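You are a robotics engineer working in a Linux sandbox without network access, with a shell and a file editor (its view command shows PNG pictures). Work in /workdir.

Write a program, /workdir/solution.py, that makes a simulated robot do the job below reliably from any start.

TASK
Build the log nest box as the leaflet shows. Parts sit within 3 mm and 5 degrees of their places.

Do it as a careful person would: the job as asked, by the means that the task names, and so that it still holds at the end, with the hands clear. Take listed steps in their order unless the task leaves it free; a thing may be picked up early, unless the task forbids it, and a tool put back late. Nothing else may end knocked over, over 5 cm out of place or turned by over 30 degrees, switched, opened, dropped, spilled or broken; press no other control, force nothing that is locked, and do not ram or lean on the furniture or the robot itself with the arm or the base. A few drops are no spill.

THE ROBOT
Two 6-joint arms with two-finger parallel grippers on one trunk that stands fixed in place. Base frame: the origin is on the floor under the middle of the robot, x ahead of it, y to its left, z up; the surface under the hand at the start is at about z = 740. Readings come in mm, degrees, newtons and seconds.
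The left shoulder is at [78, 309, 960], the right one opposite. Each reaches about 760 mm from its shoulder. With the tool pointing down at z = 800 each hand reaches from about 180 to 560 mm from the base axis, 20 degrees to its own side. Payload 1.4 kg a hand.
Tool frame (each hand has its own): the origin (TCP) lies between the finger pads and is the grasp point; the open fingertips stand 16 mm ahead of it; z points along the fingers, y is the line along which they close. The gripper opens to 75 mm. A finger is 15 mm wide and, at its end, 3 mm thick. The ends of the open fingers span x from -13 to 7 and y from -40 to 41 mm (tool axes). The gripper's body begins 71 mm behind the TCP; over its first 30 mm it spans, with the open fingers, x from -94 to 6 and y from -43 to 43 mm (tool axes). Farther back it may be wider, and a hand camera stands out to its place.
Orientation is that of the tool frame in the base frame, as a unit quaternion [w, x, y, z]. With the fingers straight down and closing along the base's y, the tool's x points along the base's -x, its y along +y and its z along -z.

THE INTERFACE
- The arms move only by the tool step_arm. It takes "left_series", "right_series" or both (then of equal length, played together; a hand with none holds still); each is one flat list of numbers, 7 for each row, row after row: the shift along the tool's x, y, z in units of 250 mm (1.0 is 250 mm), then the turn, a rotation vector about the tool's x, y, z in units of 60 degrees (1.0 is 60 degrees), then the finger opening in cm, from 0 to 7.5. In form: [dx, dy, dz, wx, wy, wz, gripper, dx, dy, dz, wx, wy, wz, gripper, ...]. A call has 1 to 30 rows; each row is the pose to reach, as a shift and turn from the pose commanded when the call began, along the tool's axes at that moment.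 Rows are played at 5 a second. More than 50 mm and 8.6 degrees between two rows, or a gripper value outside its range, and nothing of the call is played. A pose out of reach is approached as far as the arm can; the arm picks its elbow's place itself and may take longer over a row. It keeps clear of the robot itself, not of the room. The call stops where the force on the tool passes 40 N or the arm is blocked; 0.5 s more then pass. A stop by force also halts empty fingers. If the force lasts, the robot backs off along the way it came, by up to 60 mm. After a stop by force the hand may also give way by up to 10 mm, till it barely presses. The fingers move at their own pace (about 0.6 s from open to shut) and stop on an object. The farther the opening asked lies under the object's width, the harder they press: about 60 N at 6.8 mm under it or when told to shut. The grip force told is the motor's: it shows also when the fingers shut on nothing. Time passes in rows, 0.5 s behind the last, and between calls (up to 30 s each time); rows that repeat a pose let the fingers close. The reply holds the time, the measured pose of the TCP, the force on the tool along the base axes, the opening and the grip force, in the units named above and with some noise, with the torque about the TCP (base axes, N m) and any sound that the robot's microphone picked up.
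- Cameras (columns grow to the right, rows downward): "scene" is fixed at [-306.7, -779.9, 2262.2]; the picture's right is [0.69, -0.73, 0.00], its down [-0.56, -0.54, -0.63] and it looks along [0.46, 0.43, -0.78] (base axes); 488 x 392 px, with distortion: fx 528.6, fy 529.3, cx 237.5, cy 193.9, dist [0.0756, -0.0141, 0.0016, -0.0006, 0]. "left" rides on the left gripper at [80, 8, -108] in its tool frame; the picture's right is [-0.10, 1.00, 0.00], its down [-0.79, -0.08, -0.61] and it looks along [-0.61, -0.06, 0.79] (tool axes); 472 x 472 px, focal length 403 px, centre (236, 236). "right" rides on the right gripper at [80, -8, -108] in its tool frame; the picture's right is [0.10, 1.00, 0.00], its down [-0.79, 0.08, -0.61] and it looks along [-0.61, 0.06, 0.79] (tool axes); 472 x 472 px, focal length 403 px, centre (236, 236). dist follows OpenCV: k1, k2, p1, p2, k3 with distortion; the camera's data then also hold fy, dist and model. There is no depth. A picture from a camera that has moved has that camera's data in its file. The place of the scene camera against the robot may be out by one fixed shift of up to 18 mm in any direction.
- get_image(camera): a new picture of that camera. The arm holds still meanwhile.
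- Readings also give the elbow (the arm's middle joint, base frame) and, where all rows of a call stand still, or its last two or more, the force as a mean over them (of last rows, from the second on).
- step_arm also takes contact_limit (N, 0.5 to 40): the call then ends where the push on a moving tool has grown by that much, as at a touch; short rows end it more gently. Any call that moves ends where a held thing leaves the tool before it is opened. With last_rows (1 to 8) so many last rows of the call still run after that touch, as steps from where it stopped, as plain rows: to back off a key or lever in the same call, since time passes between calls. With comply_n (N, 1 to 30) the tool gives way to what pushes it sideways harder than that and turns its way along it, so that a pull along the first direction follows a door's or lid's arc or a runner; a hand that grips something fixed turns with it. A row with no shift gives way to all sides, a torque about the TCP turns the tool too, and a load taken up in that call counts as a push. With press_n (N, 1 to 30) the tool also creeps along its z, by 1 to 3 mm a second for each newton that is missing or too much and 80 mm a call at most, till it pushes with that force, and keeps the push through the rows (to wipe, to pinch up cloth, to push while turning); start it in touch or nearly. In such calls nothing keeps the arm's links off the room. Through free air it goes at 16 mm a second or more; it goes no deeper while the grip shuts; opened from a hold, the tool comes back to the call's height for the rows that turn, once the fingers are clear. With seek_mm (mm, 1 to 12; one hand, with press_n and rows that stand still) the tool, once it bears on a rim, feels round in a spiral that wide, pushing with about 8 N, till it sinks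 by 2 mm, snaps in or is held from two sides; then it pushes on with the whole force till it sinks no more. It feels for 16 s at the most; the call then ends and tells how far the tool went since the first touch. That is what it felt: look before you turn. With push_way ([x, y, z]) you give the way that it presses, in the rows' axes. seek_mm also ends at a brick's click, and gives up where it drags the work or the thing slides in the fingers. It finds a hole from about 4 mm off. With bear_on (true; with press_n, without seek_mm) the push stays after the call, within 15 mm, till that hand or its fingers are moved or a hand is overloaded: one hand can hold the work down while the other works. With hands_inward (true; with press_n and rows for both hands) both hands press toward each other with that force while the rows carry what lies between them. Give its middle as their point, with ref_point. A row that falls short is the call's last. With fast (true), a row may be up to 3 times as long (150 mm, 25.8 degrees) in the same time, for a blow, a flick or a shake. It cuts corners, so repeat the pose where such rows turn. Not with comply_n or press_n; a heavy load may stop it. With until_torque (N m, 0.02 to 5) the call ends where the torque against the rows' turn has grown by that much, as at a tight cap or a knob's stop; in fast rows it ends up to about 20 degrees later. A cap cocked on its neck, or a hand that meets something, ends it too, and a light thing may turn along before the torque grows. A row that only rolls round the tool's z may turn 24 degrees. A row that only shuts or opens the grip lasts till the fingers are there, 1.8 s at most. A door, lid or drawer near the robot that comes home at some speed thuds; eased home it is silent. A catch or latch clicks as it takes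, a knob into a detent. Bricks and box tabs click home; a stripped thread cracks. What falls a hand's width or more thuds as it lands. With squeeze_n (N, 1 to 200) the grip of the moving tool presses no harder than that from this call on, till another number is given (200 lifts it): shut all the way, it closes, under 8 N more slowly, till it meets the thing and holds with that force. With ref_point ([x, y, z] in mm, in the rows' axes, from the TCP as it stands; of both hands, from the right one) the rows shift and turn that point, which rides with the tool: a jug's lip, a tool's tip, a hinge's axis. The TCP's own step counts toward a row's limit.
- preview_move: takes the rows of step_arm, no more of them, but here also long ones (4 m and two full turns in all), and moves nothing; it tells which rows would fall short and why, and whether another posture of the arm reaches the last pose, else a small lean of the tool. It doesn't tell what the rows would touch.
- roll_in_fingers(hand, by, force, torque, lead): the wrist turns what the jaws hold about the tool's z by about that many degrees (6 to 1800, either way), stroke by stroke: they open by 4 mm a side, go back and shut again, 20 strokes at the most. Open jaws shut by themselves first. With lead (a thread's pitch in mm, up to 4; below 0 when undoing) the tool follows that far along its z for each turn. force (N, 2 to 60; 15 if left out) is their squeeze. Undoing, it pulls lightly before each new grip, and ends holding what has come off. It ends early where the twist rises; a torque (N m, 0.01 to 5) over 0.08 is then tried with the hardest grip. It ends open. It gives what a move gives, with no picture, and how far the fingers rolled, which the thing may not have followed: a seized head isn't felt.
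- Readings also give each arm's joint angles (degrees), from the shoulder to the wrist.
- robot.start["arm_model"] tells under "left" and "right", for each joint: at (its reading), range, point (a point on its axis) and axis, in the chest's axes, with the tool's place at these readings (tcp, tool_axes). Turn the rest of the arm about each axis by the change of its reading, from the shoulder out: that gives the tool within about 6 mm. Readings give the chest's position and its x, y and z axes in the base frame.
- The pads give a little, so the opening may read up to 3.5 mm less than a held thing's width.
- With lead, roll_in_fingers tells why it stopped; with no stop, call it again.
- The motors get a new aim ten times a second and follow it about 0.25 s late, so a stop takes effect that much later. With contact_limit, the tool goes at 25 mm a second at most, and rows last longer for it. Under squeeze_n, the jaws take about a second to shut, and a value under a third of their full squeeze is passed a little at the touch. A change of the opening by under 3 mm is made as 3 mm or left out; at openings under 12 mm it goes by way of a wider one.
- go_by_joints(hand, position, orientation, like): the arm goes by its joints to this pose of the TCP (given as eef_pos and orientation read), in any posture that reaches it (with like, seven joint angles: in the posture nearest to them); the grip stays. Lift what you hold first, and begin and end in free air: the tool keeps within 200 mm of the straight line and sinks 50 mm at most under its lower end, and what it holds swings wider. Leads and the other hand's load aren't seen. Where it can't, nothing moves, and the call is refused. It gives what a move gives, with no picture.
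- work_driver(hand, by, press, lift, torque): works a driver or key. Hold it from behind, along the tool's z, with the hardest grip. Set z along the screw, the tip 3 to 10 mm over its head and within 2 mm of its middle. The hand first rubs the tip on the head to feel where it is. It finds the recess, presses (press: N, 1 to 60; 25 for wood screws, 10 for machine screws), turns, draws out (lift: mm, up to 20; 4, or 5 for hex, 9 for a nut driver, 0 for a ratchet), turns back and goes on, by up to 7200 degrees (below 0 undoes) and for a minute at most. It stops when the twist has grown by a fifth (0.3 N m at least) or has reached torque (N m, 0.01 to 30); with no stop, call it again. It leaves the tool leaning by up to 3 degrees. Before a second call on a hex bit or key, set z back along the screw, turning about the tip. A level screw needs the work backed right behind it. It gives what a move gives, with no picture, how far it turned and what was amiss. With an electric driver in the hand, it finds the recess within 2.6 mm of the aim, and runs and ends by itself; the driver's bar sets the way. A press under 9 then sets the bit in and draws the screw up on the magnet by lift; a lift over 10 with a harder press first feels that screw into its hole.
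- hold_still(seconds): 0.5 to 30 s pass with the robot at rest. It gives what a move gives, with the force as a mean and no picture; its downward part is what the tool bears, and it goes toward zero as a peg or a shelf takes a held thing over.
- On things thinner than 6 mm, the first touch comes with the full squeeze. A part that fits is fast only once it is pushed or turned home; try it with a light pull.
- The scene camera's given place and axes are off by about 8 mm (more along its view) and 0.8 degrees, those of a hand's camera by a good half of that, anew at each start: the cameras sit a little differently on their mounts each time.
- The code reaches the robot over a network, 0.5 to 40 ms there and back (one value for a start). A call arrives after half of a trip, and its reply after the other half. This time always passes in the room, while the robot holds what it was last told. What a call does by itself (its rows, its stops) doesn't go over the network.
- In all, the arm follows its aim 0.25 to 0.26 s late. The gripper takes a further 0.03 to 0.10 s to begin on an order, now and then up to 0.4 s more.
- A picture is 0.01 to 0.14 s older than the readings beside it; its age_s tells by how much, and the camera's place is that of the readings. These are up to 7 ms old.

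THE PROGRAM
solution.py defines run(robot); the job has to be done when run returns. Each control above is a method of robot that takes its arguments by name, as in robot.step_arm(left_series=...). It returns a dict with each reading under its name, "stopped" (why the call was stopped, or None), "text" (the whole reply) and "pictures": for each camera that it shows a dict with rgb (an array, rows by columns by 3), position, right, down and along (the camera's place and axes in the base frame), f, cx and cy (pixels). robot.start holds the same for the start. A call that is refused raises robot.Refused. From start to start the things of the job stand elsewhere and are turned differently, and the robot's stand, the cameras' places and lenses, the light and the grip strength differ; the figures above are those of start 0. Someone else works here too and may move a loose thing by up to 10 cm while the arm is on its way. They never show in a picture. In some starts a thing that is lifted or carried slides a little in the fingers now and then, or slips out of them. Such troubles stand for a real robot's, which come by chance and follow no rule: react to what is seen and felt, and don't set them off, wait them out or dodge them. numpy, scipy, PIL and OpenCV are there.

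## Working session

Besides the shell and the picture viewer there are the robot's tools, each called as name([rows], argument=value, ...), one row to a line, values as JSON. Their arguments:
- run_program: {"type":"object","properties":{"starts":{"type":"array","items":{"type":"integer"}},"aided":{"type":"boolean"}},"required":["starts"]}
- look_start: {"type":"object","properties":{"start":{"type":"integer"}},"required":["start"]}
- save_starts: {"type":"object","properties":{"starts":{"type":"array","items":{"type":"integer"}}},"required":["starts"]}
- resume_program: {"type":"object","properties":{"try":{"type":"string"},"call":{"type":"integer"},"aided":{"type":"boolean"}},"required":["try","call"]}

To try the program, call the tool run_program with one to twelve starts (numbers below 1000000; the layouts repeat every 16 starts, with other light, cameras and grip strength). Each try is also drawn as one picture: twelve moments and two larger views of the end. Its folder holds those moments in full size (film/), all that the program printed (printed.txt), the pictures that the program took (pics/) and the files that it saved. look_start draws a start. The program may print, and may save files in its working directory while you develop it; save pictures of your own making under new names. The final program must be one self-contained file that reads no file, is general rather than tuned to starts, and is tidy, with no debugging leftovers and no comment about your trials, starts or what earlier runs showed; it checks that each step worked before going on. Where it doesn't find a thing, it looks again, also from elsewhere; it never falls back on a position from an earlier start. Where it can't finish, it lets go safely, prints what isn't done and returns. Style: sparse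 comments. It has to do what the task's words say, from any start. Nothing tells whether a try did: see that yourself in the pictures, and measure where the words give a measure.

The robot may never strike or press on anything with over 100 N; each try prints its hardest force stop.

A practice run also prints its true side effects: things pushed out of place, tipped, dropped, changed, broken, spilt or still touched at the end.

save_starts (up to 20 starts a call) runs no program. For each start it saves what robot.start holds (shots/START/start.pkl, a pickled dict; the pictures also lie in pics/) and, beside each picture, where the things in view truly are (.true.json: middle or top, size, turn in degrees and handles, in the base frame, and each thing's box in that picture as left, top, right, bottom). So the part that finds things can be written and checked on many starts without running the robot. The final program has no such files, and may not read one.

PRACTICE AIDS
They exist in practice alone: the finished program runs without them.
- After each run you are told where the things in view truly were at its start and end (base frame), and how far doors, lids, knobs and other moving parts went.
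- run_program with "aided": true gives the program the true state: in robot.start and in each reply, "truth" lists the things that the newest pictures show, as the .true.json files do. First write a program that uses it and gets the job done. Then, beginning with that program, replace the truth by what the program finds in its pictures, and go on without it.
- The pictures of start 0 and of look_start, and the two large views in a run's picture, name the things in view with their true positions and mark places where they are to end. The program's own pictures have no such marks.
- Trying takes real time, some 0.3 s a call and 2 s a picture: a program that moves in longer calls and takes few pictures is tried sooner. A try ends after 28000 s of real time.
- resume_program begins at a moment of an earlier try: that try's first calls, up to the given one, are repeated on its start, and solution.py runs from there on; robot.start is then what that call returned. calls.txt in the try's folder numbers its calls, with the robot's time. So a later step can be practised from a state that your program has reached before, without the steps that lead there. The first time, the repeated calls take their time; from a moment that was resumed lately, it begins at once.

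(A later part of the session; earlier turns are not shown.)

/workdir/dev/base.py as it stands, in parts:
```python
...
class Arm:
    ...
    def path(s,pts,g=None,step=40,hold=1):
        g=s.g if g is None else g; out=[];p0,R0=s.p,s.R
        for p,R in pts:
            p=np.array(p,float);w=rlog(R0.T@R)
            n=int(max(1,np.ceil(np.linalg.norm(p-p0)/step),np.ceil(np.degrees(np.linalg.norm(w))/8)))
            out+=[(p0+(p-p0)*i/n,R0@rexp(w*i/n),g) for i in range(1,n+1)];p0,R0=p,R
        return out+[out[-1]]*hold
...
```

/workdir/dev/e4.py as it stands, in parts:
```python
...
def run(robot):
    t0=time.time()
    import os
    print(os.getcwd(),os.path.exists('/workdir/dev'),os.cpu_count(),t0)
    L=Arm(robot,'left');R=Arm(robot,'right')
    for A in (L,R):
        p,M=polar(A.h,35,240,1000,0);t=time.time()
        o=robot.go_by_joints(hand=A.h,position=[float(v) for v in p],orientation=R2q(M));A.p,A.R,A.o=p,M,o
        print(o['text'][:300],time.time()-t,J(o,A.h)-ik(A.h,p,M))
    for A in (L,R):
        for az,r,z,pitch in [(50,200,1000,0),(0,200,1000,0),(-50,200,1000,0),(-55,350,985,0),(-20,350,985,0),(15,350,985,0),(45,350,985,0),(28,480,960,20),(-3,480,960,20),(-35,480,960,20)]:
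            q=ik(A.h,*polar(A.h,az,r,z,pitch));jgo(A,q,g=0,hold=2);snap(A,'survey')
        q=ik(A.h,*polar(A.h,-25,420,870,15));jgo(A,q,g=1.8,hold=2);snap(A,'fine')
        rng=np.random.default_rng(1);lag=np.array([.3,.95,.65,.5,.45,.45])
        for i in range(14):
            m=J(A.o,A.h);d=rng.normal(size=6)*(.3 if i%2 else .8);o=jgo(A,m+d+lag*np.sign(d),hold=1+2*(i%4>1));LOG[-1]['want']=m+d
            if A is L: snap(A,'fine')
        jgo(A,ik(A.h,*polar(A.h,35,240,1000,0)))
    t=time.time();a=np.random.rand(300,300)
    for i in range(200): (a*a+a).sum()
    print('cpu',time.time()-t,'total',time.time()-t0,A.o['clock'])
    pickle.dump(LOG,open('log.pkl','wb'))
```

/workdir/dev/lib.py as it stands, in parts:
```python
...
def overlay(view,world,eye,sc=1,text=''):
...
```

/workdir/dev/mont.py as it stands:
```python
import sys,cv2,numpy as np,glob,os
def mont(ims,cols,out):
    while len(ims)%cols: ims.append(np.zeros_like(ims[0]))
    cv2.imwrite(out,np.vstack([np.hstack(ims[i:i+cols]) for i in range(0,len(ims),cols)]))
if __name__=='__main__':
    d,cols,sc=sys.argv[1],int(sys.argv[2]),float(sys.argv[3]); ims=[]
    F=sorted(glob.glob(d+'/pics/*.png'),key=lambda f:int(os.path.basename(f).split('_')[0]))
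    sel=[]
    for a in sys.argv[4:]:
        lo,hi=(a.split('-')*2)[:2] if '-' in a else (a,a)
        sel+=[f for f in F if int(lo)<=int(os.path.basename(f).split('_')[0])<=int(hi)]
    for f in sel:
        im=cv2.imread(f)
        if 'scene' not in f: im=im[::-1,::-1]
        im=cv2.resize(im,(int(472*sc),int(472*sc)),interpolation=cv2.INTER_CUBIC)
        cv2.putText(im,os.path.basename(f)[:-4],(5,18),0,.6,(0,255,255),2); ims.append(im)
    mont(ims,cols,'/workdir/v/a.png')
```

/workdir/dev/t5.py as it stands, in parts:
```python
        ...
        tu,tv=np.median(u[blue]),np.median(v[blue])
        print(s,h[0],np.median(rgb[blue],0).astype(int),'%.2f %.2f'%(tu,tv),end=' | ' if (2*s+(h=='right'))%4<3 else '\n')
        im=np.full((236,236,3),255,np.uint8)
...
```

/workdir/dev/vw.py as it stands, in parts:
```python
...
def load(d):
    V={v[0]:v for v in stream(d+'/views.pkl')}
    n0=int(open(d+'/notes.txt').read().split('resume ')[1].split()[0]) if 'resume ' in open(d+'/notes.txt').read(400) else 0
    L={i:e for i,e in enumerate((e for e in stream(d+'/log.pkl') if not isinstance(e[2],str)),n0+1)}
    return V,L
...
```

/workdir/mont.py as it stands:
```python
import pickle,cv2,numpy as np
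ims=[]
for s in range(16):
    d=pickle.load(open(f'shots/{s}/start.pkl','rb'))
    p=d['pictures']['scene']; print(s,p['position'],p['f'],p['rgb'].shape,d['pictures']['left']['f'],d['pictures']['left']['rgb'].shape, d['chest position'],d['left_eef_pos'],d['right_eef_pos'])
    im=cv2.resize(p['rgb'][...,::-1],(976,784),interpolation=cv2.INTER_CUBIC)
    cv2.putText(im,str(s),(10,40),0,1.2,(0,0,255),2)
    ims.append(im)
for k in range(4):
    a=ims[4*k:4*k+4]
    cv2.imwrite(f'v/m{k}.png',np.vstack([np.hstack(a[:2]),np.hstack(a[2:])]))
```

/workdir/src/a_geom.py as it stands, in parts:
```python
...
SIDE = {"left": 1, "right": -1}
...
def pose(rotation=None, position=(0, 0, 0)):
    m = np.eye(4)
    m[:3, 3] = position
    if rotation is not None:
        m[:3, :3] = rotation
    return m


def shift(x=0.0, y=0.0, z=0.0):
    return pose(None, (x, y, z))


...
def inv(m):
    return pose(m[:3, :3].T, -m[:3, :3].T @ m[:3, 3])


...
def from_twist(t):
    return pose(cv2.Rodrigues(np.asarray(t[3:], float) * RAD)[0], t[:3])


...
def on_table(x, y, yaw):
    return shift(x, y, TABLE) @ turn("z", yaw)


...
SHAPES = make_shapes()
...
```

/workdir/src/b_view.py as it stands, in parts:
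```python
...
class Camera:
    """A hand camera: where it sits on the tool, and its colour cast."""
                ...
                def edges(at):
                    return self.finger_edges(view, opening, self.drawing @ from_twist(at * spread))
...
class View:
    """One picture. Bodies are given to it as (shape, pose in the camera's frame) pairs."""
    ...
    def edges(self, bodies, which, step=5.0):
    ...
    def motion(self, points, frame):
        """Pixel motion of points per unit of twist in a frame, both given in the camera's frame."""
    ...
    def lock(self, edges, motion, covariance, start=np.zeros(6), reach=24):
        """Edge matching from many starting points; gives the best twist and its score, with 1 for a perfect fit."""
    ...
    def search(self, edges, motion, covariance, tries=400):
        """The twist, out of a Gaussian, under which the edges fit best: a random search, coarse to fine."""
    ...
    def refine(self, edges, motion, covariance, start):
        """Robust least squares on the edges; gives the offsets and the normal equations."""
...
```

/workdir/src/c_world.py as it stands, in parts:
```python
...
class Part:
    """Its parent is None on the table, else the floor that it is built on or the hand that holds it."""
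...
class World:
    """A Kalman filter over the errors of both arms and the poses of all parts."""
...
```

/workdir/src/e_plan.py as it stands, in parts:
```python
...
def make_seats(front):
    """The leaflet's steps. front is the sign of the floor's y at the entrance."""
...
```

```bash
cd /workdir && cat > dev/lean3.py <<'E'
# lean of a final run's walls from its pictures alone: python3 dev/lean3.py run fx fy yaw pic:count...
import sys;sys.path.insert(0,'/workdir/dev')
from lib import *
import lib;lib.note=lambda *a:0
d=sys.argv[1];F=on_table(*map(float,sys.argv[2:5]));ims=[]
for a in sys.argv[5:]:
    nm,cnt=a.split(':');j=json.load(open(f'{d}/pics/{nm}.json'));pic={k:np.array(v) if isinstance(v,list) else v for k,v in j.items()}
    pic['rgb']=cv2.imread(f'{d}/pics/{nm}.png')[...,::-1].copy();side=SIDE[nm.split('_')[1]];cam=Camera(side)
    v=View(pic,cam,30);eye0=pose(np.array([pic['right'],pic['down'],pic['along']]).T,pic['position'])
    seats=make_seats(1)[:int(cnt)];L=[np.eye(4)]+[s.local for s in seats];S=[SHAPES['floor']]+[SHAPES[s.kind] for s in seats]
    tool=eye0@inv(cam.mount)
    for it,sp in enumerate((np.array([12,12,12,3,3,3.]),np.array([3,3,3,.7,.7,.7]),np.array([1,1,1,.3,.3,.3]))):
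        B=[(s,inv(tool@cam.mount)@F@l) for s,l in zip(S,L)];e=v.edges(B,range(len(B)));mo=-v.motion(e.points,inv(cam.mount));C=np.diag(sp**2)
        t,sc=v.lock(e,mo,C,v.search(e,mo,C,3000),15);tool=tool@from_twist(t)
    B=[(s,inv(tool@cam.mount)@F@l) for s,l in zip(S,L)];e=v.edges(B,range(len(B)));nl=(len(seats)+1)//2
    mo=np.zeros((len(e),2,6+3*nl));mo[:,:,:6]=-v.motion(e.points,inv(cam.mount))
    W=inv(tool@cam.mount)@shift(*F[:3,3])
    for k in range(nl):
        m=e.body>2*k;mo[m,:,6+3*k:9+3*k]=v.motion(e.points[m],W)[:,:,[0,1,5]]
    C=np.diag(np.r_[5,5,5,1.5,1.5,1.5,[.6,.6,.3]*nl]**2)
    x,I,pull=v.refine(e,mo,C,np.zeros(len(C)))
    print(nm,'%.2f %.2f'%(sc,e.good.mean()),'fl',(e.body==0).sum(),'x',x[6::3].cumsum().round(1),'y',x[7::3].cumsum().round(1),'yaw',x[8::3].cumsum().round(1)[-3:])
    v.eye=tool@cam.mount;w=World();w.parts=[Part(k,F@l) for k,l in zip(['floor']+[s.kind for s in seats],L)];ims.append(overlay(v,w,tool@from_twist(x[:6])@cam.mount,1,nm))
mont(ims,4,'/workdir/v/a.png')
E
python3 dev/lean3.py runs/026_start314 421 -58 -89 215_left:6 249_right:8 283_left:10 318_right:12 364_left:14 399_left:16 420_left:17 433_left:17 443_left:18 446_left:18
```

```text
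215_left 0.66 0.85 fl 146 x [ 0.1  0.1 -0.2] y [-0.2  0.2  0.3] yaw [0.1 0.2 0.1]
249_right 0.49 0.75 fl 107 x [ 0.2 -0.  -0.1  0.4] y [-0.  -0.2 -0.3  0.1] yaw [0.2 0.3 0.3]
283_left 0.64 0.86 fl 157 x [-0.1 -0.3 -0.3 -0.4 -0.7] y [-0.1 -0.3 -0.7 -0.3 -0.1] yaw [ 0.  -0.  -0.1]
318_right 0.54 0.77 fl 106 x [-0.   0.  -0.1 -0.2 -0.   0.5] y [ 0.  -0.2 -0.4 -0.3 -0.2  0.3] yaw [0.1 0.1 0.1]
364_left 0.64 0.88 fl 138 x [0.4 0.7 0.6 0.5 0.6 0.8 1.3] y [-0.1  0.   0.2 -0.2 -0.6 -0.5 -0.4] yaw [-0.  -0.3 -0.1]
399_left 0.59 0.83 fl 77 x [-0.1 -0.2 -0.6 -1.  -0.9 -0.8 -0.6 -0.3] y [0.  0.3 0.6 1.  1.4 1.2 1.1 0.6] yaw [0.1 0.3 0.5]
420_left 0.56 0.87 fl 27 x [-0.2 -0.5 -0.6 -0.8 -0.9 -0.9 -0.6 -0.3  0.2] y [ 0.1 -0.3 -0.6 -0.4 -0.1 -0.1 -0.1 -0.6 -1. ] yaw [0.2 0.2 0.1]
433_left 0.52 0.69 fl 227 x [-0.4 -1.  -1.3 -1.6 -1.7 -1.6 -1.3 -0.9 -0.5] y [0.3 0.5 0.8 1.1 1.4 1.6 1.5 0.9 0.5] yaw [0.5 0.7 0.8]
443_left 0.64 0.91 fl 228 x [-0.5 -0.9 -1.2 -1.4 -1.4 -1.1 -0.9 -0.7 -0.8] y [0.3 0.4 0.7 0.8 0.9 0.9 0.9 1.  0.9] yaw [0.2 0.4 0.5]
446_left 0.69 0.92 fl 4 x [-0.1 -0.3 -0.6 -0.5 -0.7 -0.5 -0.5 -0.6 -0.7] y [-0.  -0.  -0.1  0.3  0.8  0.7  0.5  0.2  0.1] yaw [0.  0.1 0.1]
```

```bash
cd /workdir && cmp solution.py final_026.bak && echo same && wc -l solution.py src/*.py && ls runs | tail -20 && cat dev/chk.py
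```

```text
same
  2403 solution.py
   247 src/a_geom.py
   352 src/b_view.py
   520 src/c_world.py
   182 src/d_hand.py
   326 src/e_plan.py
   822 src/f_task.py
  4852 total
025_start226
025_start228
025_start231
025_start234
025_start236
025_start237
025_start238
025_start239
026_start304
026_start306
026_start307
026_start308
026_start310
026_start311
026_start314
026_start315
026_start316
026_start317
026_start318
026_start319
# offsets from end truths pasted as "start: F x y z yaw;L ...": python3 dev/chk.py < file
import numpy as np,sys
for line in sys.stdin:
    if not line.strip(): continue
    s,t=line.split(':')
    it=[(x.split()[0],*map(float,x.split()[1:])) for x in t.split(';')]
    _,fx,fy,fz,fa=it[0]; a=np.radians(fa); R=np.array([[np.cos(a),np.sin(a)],[-np.sin(a),np.cos(a)]])
    w=[];ang=[]
    for k,x,y,z,an in it[1:]:
        u,v=R@[x-fx,y-fy]
        if k=='L': e=(abs(u)-52,v); d=an-fa-90; zs=[770,797.8,825.4,853.2]
        elif k in 'SG': e=(u,abs(v)-62); d=an-fa; zs=[783.9,811.7,839.3] if k=='S' else [885]
        elif k=='B': e=(u,v); d=an-fa-90; zs=[907]
        else: e=(u,v); d=an-fa; zs=[909]
        w.append((round(float(np.linalg.norm([*e,min(abs(z-h) for h in zs)])),1),k,int(z))); ang.append(abs((d+90)%180-90))
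    print(s,len(it),sorted(w)[::-1][:2],'roof',[x[0] for x in w if x[1]=='R'],'angle',max(ang))
```

```bash
cd /workdir && sed -n 1,420p solution.py
```

```text
"""Builds the log nest box with two arms, guided by the hand cameras.

Lengths are in mm and angles in degrees. Poses are 4 x 4 matrices.
"""
import itertools

import cv2
import numpy as np
from scipy.spatial import ConvexHull
from scipy.spatial.transform import Rotation

cv2.setNumThreads(1)
RNG = np.random.default_rng(0)
RAD = np.pi / 180
TABLE = 740.0
SIDE = {"left": 1, "right": -1}


# ---------------------------------------------------------------- poses

def pose(rotation=None, position=(0, 0, 0)):
    m = np.eye(4)
    m[:3, 3] = position
    if rotation is not None:
        m[:3, :3] = rotation
    return m


def shift(x=0.0, y=0.0, z=0.0):
    return pose(None, (x, y, z))


def turn(axis, angle):
    i, j = {"x": (1, 2), "y": (2, 0), "z": (0, 1)}[axis]
    m = np.eye(4)
    m[i, i] = m[j, j] = np.cos(angle * RAD)
    m[j, i] = np.sin(angle * RAD)
    m[i, j] = -m[j, i]
    return m


def inv(m):
    return pose(m[:3, :3].T, -m[:3, :3].T @ m[:3, 3])


def apply(m, points):
    return points @ m[:3, :3].T + m[:3, 3]


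def from_twist(t):
    return pose(cv2.Rodrigues(np.asarray(t[3:], float) * RAD)[0], t[:3])


def to_twist(m):
    return np.r_[m[:3, 3], Rotation.from_matrix(m[:3, :3]).as_rotvec() / RAD]


def adjoint(m):
    """Carries a twist in the frame m over to the frame that m is given in."""
    r = m[:3, :3]
    return np.block([[r, np.cross(m[:3, 3], r.T).T * RAD], [np.zeros((3, 3)), r]])


def on_table(x, y, yaw):
    return shift(x, y, TABLE) @ turn("z", yaw)


def poses_of(rotations, positions):
    poses = np.tile(np.eye(4), (len(positions), 1, 1))
    poses[:, :3, :3], poses[:, :3, 3] = rotations.as_matrix(), positions
    return poses


def swept(poses, points):
    poses = np.array(poses)
    return points @ poses[:, :3, :3].transpose(0, 2, 1) + poses[:, None, :3, 3]


def heading(m):
    return np.arctan2(m[1, 0], m[0, 0]) / RAD


def wrap(angle, period=360):
    return (angle + period / 2) % period - period / 2


def norm(v):
    return np.linalg.norm(v, axis=-1)


def square_root(covariance):
    values, vectors = np.linalg.eigh(covariance)
    return vectors * np.sqrt(np.maximum(values, 0))


# ---------------------------------------------------------------- arm kinematics

DOWN = np.diag([-1.0, 1, -1, 1])
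FOREARM, FOREARM_BEND = np.hypot(245, 60), np.arctan2(60, 245) / RAD
JOINT_MIN = np.array([-100, -40, 26, -84, 15, -113.0])
JOINT_MAX = np.array([68, 112, 160, 85, 165, 113.0])


def axis_of(side):
    return np.array([60.0, 300 * side, 960])


def chain(side, q):
    """Frames of the six joints and of the tool."""
    j1 = pose(None, axis_of(side)) @ turn("z", -q[0] * side)
    j2 = j1 @ shift(20) @ turn("y", q[1])
    j3 = j2 @ shift(z=264) @ turn("y", q[2] - 90)
    j4 = j3 @ shift(245, 0, 60) @ turn("y", q[3] - 90)
    j5 = j4 @ shift(z=-74) @ turn("x", (q[4] - 90) * side)
    j6 = j5 @ turn("z", q[5] * side)
    return j1, j2, j3, j4, j5, j6, j6 @ DOWN @ shift(44, 0, 166.3)


def forward(side, q):
    return chain(side, q)[6]


def jacobian(side, q):
    """Twist of the tool, in its own axes, per degree of each joint."""
    *joints, tool = chain(side, q)
    axes = np.array([j[:3, k] * s for j, k, s in zip(joints, (2, 1, 1, 1, 0, 2), (-side, 1, 1, 1, side, side))])
    levers = tool[:3, 3] - np.array([j[:3, 3] for j in joints])
    return np.hstack([np.cross(axes, levers) * RAD @ tool[:3, :3], axes @ tool[:3, :3]]).T


def inverse(side, tool):
    """Joint angles for one tool pose or a stack of them; NaN where out of reach."""
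    w = tool[..., :3, 3] - 44 * tool[..., :3, 0] - 166.3 * tool[..., :3, 2] - axis_of(side)
    swing = np.arctan2(w[..., 1], w[..., 0])
    c, s, r = np.cos(swing)[..., None], np.sin(swing)[..., None], tool[..., :3, :3] * [-1, 1, -1]
    out, across = c * r[..., 0, :] + s * r[..., 1, :], c * r[..., 1, :] - s * r[..., 0, :]
    pitch = np.arctan2(out[..., 2], r[..., 2, 2])
    x, z = np.hypot(w[..., 0], w[..., 1]) - 20 + 74 * np.sin(pitch), w[..., 2] + 74 * np.cos(pitch)
    cosine = (x * x + z * z - 264 ** 2 - FOREARM ** 2) / (2 * 264 * FOREARM)
    bend = np.where(np.abs(cosine) < 1, np.arccos(np.clip(cosine, -1, 1)), np.nan)
    q2 = (np.arctan2(x, z) - np.arctan2(FOREARM * np.sin(bend), 264 + FOREARM * cosine)) / RAD
    q3 = bend / RAD + FOREARM_BEND
    return np.stack([-swing * side / RAD, q2, q3, 180 + pitch / RAD - q2 - q3,
                     90 - np.arcsin(np.clip(across[..., 2], -1, 1)) * side / RAD,
                     np.arctan2(across[..., 0], across[..., 1]) * side / RAD], -1)


def joint_room(q):
    """Degrees left to the nearest joint limit; negative where out of reach."""
    return np.nan_to_num(np.minimum(q - JOINT_MIN, JOINT_MAX - q).min(-1), nan=-99)


# ---------------------------------------------------------------- shapes of the parts

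BLUE, WOOD, BROWN, RED, GREEN, OTHER, GLARE = range(7)
LONG_NOTCH, SHORT_NOTCH, NOTCH_WIDTH = 62.0, 52.0, 19.2


def planes_of(hull):
    return hull.equations[np.unique(hull.equations.round(4) + 0.0, axis=0, return_index=True)[1]]


class Shape:
    """A part as coloured convex pieces: x along it, z up from its underside."""

    def __init__(self, pieces):
        self.pieces, edges = [], []
        for colour, corners in pieces:
            hull = ConvexHull(corners)
            self.pieces.append((colour, corners, planes_of(hull)))
            normal = hull.equations[:, :3]
            for f, neighbours in enumerate(hull.neighbors):
                for k, g in enumerate(neighbours):
                    if g > f and normal[f] @ normal[g] < 0.97:
                        edges.append([*corners[np.delete(hull.simplices[f], k)], normal[f], normal[g]])
        self.edges = np.array(edges)
        hull = ConvexHull(np.vstack([corners for _, corners in pieces]))
        self.corners, self.hull = hull.points[hull.vertices], planes_of(hull)
        self.size = np.ptp(self.corners, axis=0)
        self.centre = (self.corners.min(0) + self.corners.max(0)) / 2
        length = norm(self.edges[:, 1] - self.edges[:, 0])
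        picks = self.edges[RNG.choice(len(length), 150, p=length / length.sum())]
        along = RNG.random((150, 1))
        skin, outward = picks[:, 0] * along + picks[:, 1] * (1 - along), picks[:, 2] + picks[:, 3]
        outward /= norm(outward)[:, None]
        self.skin = np.vstack([self.corners, skin])
        self.inner = (skin - 3 * outward)[:70]
        depth = [(self.inner @ planes[:, :3].T + planes[:, 3]).max(1) for _, _, planes in self.pieces]
        self.inner_colour = np.array([colour for colour, _ in pieces])[np.argmin(depth, 0)]
        outer = skin + 5 * outward
        self.outer = np.maximum(outer[self.distance(outer) > 2.5][:50], [-999, -999, 0])

    def distance(self, points):
        return (points @ self.hull[:, :3].T + self.hull[:, 3]).max(-1)


def box(xs, ys, zs):
    return np.array(list(itertools.product(xs, ys, zs)), float)


def bar(start, end, width=18.0, height=28.0):
    """A piece of a log: eight-sided, with bevelled ends."""
    rim = np.array([(width / 2, height / 2 - 4), (width / 2 - 4, height / 2)])
    rings = [(x, rim) for x in (start + 1.05, end - 1.05)] + [(x, rim * (1 - 2 / np.array([width, height]))) for x in (start, end)]
    return np.array([(x, s * y, height / 2 + t * z) for x, ring in rings for y, z in ring for s in (-1, 1) for t in (-1, 1)])


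def both_ends(*pieces):
    return [piece * [s, 1, 1] for piece in pieces for s in (-1, 1)]


def log_pieces(length, notch):
    a, b = notch - NOTCH_WIDTH / 2, notch + NOTCH_WIDTH / 2
    return [bar(-a, a)] + both_ends(bar(b, length / 2), box((a - 1.05, b + 1.05), (-9, 9), (7.3, 20.7)))


def make_shapes():
    a, b = SHORT_NOTCH - NOTCH_WIDTH / 2, SHORT_NOTCH + NOTCH_WIDTH / 2
    shoulder = np.array([(x, y, z) for x, z in ((8.7, 7), (75, 7), (75, 17.6), (8.7, 64.3)) for y in (-9, 9)], float)
    gable = [box((-a, a), (-9, 9), (0, 7)), box((-8.7, 8.7), (-9, 9), (7, 51.2))]
    gable += both_ends(shoulder, box((b + 0.6, 75), (-9, 9), (0, 7)))
    ridge = [bar(-52.4, 52.4, 14, 17.6)] + both_ends(bar(71.6, 87.5, 14, 17.6), box((52, 72), (-7, 7), (7.4, 17.6)))
    plate = np.vstack([box((-84.9, 84.9), (-94.6, 94.6), (1, 14.9)), box((-83.9, 83.9), (-93.6, 93.6), (0, 15.9))])
    sills = [np.maximum(p - [0, 0, 14], [-999, -999, 0]) + [0, s * LONG_NOTCH, 16]
             for p in log_pieces(150, SHORT_NOTCH) for s in (-1, 1)]
    slope = np.array([(x, y, z) for y, z in ((0, 57.6), (82, 0), (82, 8.7), (0, 65.9)) for x in (-100, 100)], float)
    return {
        "long": Shape([(WOOD, p) for p in log_pieces(175, LONG_NOTCH)]),
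        "short": Shape([(WOOD, p) for p in log_pieces(150, SHORT_NOTCH)]),
        "gable": Shape([(WOOD, p) for p in gable]),
        "ridge": Shape([(RED, p) for p in ridge]),
        "floor": Shape([(BROWN, plate)] + [(WOOD, p) for p in sills]),
        "roof": Shape([(RED, box((-100, 100), (-6.9, 6.9), (59.4, 84.8))), (GREEN, slope), (GREEN, slope * [1, -1, 1])]),
    }


SHAPES = make_shapes()
KIT = {"floor": 1, "long": 8, "short": 6, "gable": 2, "ridge": 1, "roof": 1}
ROLLS = {"floor": (0,), "long": (0, 90), "short": (0, 90), "gable": (0, 90), "ridge": (0, 90, 180), "roof": (0,)}


def resting(kind, roll):
    """Pose of a part at the origin of the table: upright, or rolled over by 90 or 180 degrees."""
    size = SHAPES[kind].size
    return shift(z=size[1 if roll == 90 else 2] / 2) @ turn("x", roll) @ shift(z=-size[2] / 2)


# ---------------------------------------------------------------- pictures

# Outline of a finger as the hand camera sees it: tool x, y outward from its pad, tool z.
FINGER = np.array([[-56.33, 2.57, -42.78], [-7.82, -0.19, 12.49], [6.19, 0.38, 16.25], [6.33, 2.81, 14.73],
                   [6.55, 7.45, -12.39], [6.76, 24.93, -54.9], [6.92, 24.74, -63.97]])
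# How well a pixel's colour (columns) agrees with an expected colour (rows).
AGREEMENT = np.array([[1, 0, 0, 0, 0, 0.5, 0.5], [0, 1, 0.6, 0.1, 0, 0.4, 0.9], [0, 0.3, 1, 0.5, 0, 0.4, 0.5],
                      [0, 0, 0.5, 1, 0, 0.3, 0.3], [0, 0, 0, 0, 1, 0.4, 0.4]], np.float32)
GAMMA = 2.2
CHROMA = np.array([[-0.28, 0.23], [0.1, -0.25], [0.2, -0.1], [0.55, 0], [-0.38, -0.06]])
GRIPPER_CHROMA = np.array([-0.05, 0.04])


def chroma_of(rgb):
    level = np.log(np.maximum(rgb, 0) + 4)
    return level[..., [0, 2]] - level[..., 1:2]


class Camera:
    """A hand camera: where it sits on the tool, and its colour cast."""

    def __init__(self, side):
        along, right = np.array([-0.6085, -0.059 * side, 0.7914]), np.array([-0.0965 * side, 0.9953, 0])
        along /= norm(along)
        right -= along * (along @ right)
        right /= norm(right)
        self.side = side
        self.drawing = pose(np.array([right, np.cross(along, right), along]).T, (80, 7.7 * side, -107.7))
        self.mount = self.drawing
        self.cast, self.cast_weight = np.zeros(2), 0

    def colours(self, rgb, gripper):
        """Name each pixel's colour. The cast is guessed from the grey gripper, then learnt from the blue table."""
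        rgb = cv2.GaussianBlur(rgb, (0, 0), 0.8)
        chroma, level = chroma_of(rgb), rgb[..., 1]
        if not self.cast_weight:
            self.cast = np.median(chroma[~grow(~gripper, 12)], 0) - GRIPPER_CHROMA
        offsets, cast = chroma[::4, ::4][rgb[::4, ::4].max(2) < 248] - CHROMA[BLUE], self.cast
        for _ in range(2):
            near = offsets[norm(offsets - cast) < 0.14]
            cast = np.median(near, 0) if len(near) else cast
        if len(near) > 1500:
            self.cast_weight += len(near)
            self.cast = self.cast + (cast - self.cast) * len(near) / self.cast_weight
        u, v = np.moveaxis(chroma - self.cast, 2, 0)
        hue, strength = np.arctan2(-v, u) / RAD, np.hypot(u, v)
        colour = np.full(u.shape, OTHER, np.uint8)
        blue = (v - u > 0.33) & (v > 0.08)
        colour[(level > min(1.1 * np.percentile(np.r_[level[blue], 255], 70), 235)) & (u > -0.15)] = GLARE
        colour[blue] = BLUE
        colour[(hue > 45) & (hue < 115) & (strength > 0.08)] = WOOD
        colour[(hue > 0) & (hue <= 45) & (strength > 0.1)] = BROWN
        colour[(hue > -30) & (hue <= 16) & (strength > 0.32)] = RED
        colour[(u < -0.17) & (v < 0.07)] = GREEN
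        return colour

    def finger_edges(self, view, opening, mount):
        lines = []
        for s in (-1, 1):
            outline = (FINGER + [0, opening / 2, 0]) * [1, s, 1]
            lines += zip(outline, outline[1:], (22, 4, 1, 8, 16, 2))
        lines.append((*np.array([[10.22, self.side * (opening / 2 + y), -66.35] for y in (-30, 2)]), 12))
        uv, normal = [], []
        for a, b, n in lines:
            uv.append(view.pixels(apply(inv(mount), a + (b - a) * (np.arange(n)[:, None] + 0.5) / n)))
            d = np.diff(view.pixels(apply(inv(mount), np.array([a, b]))), axis=0)[0]
            normal += [np.array([d[1], -d[0]]) / norm(d)] * n
        return np.vstack(uv), np.array(normal)

    def calibrate(self, shots):
        """Find the true mount from the fingers' edges in some (view, opening) pairs."""
        spread, x = np.array([2.2, 2.2, 4.5, 0.46, 0.46, 0.46]), np.zeros(6)
        for stage, reach in enumerate((40, 40, 20, 6, 4, 3, 2)):
            rates, strengths = [], []
            for view, opening in shots:
                def edges(at):
                    return self.finger_edges(view, opening, self.drawing @ from_twist(at * spread))
                uv, normal = edges(x)
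                rates.append(np.array([((edges(x + 0.1 * e)[0] - uv) * normal).sum(1) * 10 for e in np.eye(6)]).T)
                level = np.log(view.profiles(uv, normal, reach + 1).clip(0) + 25)
                strengths.append(norm(level[:, 4:] - level[:, :-4]) * view.contains(uv)[:, None])
            rate, strength = np.vstack(rates), np.vstack(strengths)
            if stage < 3:
                strength, step = cv2.GaussianBlur(np.minimum(strength, 0.35), (17, 1), 4), np.zeros(6)
                for width in (1, 0.4, 0.15):
                    tries = np.vstack([step, step + RNG.normal(size=(3000, 6)) * width])
                    where = np.clip((tries @ rate.T + reach) * 2 + 0.5, 0, 4 * reach).astype(int)
                    score = strength[np.arange(len(rate)), where].sum(1) - 0.05 * ((tries + x) ** 2).sum(1)
                    step = tries[score.argmax()]
            else:
                miss, height = peaks(strength, strength[:, 1:-1].argmax(1) + 1)
                weight = np.clip(height / 0.3, 0, 1) * (height > 0.1) / (1 + (4 * miss / reach) ** 2) / (reach / 2) ** 2
                step = np.linalg.solve(rate.T @ (rate * weight[:, None]) + np.eye(6), rate.T @ (weight * miss) - x)
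            x = x + step
        self.mount = self.drawing @ from_twist(x * spread)

    def hidden(self, view, opening):
        """The pixels that the gripper covers."""
        outline = np.vstack([1.5 * FINGER[0] - 0.5 * FINGER[1], FINGER, [7, 25, -75]]) + [0, opening / 2, 0]
        rack = np.array([[10.2, opening / 2 + y, z] for y, z in ((-39, -66.3), (25, -66.3), (25, -90), (-39, -90))])
        body = np.array([[0, y, z] for y, z in ((-60, -68), (60, -68), (60, -100), (-60, -100))])
        mask = np.zeros(view.rgb.shape[:2], np.uint8)
        for corners in (outline, outline * [1, -1, 1], rack * [1, self.side, 1], body):
            cv2.fillPoly(mask, [view.pixels(apply(inv(self.mount), corners)).round().astype(np.int32)], 1)
        return grow(mask, 4)


def grow(mask, radius):
    return cv2.dilate(mask.astype(np.uint8), np.ones((2 * radius + 1,) * 2, np.uint8)) > 0


def opened(mask, rows, columns):
    return cv2.morphologyEx(mask.astype(np.uint8), cv2.MORPH_OPEN, np.ones((rows, columns), np.uint8))


def peaks(strength, index):
    """Offset from the middle, in pixels, and height of one peak in each row of half-pixel steps."""
    rows = np.arange(len(index))
    a, b, c = (strength[rows, index + k] for k in (-1, 0, 1))
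    fraction = np.clip(0.5 * (a - c) / (a - 2 * b + c - 1e-9), -1, 1)
    return (index + fraction - (strength.shape[1] - 1) / 2) / 2, b


class Edges:
    """Points on visible edges: their body, place on it, pixel, normal, and the colours on both sides."""

    def __init__(self, **fields):
        self.__dict__.update(fields)

    def __getitem__(self, which):
        return Edges(**{name: values[which] for name, values in vars(self).items()})

    def __len__(self):
        return len(self.body)


class View:
    """One picture. Bodies are given to it as (shape, pose in the camera's frame) pairs."""

    def __init__(self, picture, camera, opening):
        self.rgb = picture["rgb"].astype(np.float32)
        self.focal, self.middle = picture["f"], np.array([picture["cx"], picture["cy"]]) - 0.5
        self.last = np.array(self.rgb.shape[1::-1]) - 1
        self.hidden = camera.hidden(self, opening)
        self.colour = camera.colours(self.rgb, self.hidden)
        self.hidden[[0, -1]] = self.hidden[:, [0, -1]] = True
        self.maps, self.eye, self.quality = {}, None, 0.0

    def pixels(self, points):
        return points[..., :2] / np.maximum(points[..., 2:], 1) * self.focal + self.middle

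    def rays(self, uv):
        return np.c_[(uv - self.middle) / self.focal, np.ones(len(uv))]

    def contains(self, uv):
        return ((uv > 4) & (uv < self.last - 4)).all(-1)

    def lookup(self, image, uv):
        index = np.clip(uv + 0.5, 0, self.last).astype(int)
        return image[index[..., 1], index[..., 0]]

    def shows(self, uv):
        return self.contains(uv) & ~self.lookup(self.hidden, uv)

    def outline(self, bodies, but=None):
        mask = np.zeros(self.colour.shape, np.uint8)
        for shape, m in bodies:
            for colour, corners, _ in shape.pieces:
                points = apply(m, corners)
                if points[:, 2].min() > 1 and colour != but:
                    cv2.fillConvexPoly(mask, cv2.convexHull(self.pixels(points).round().astype(np.int32)), 1)
        return mask > 0
```

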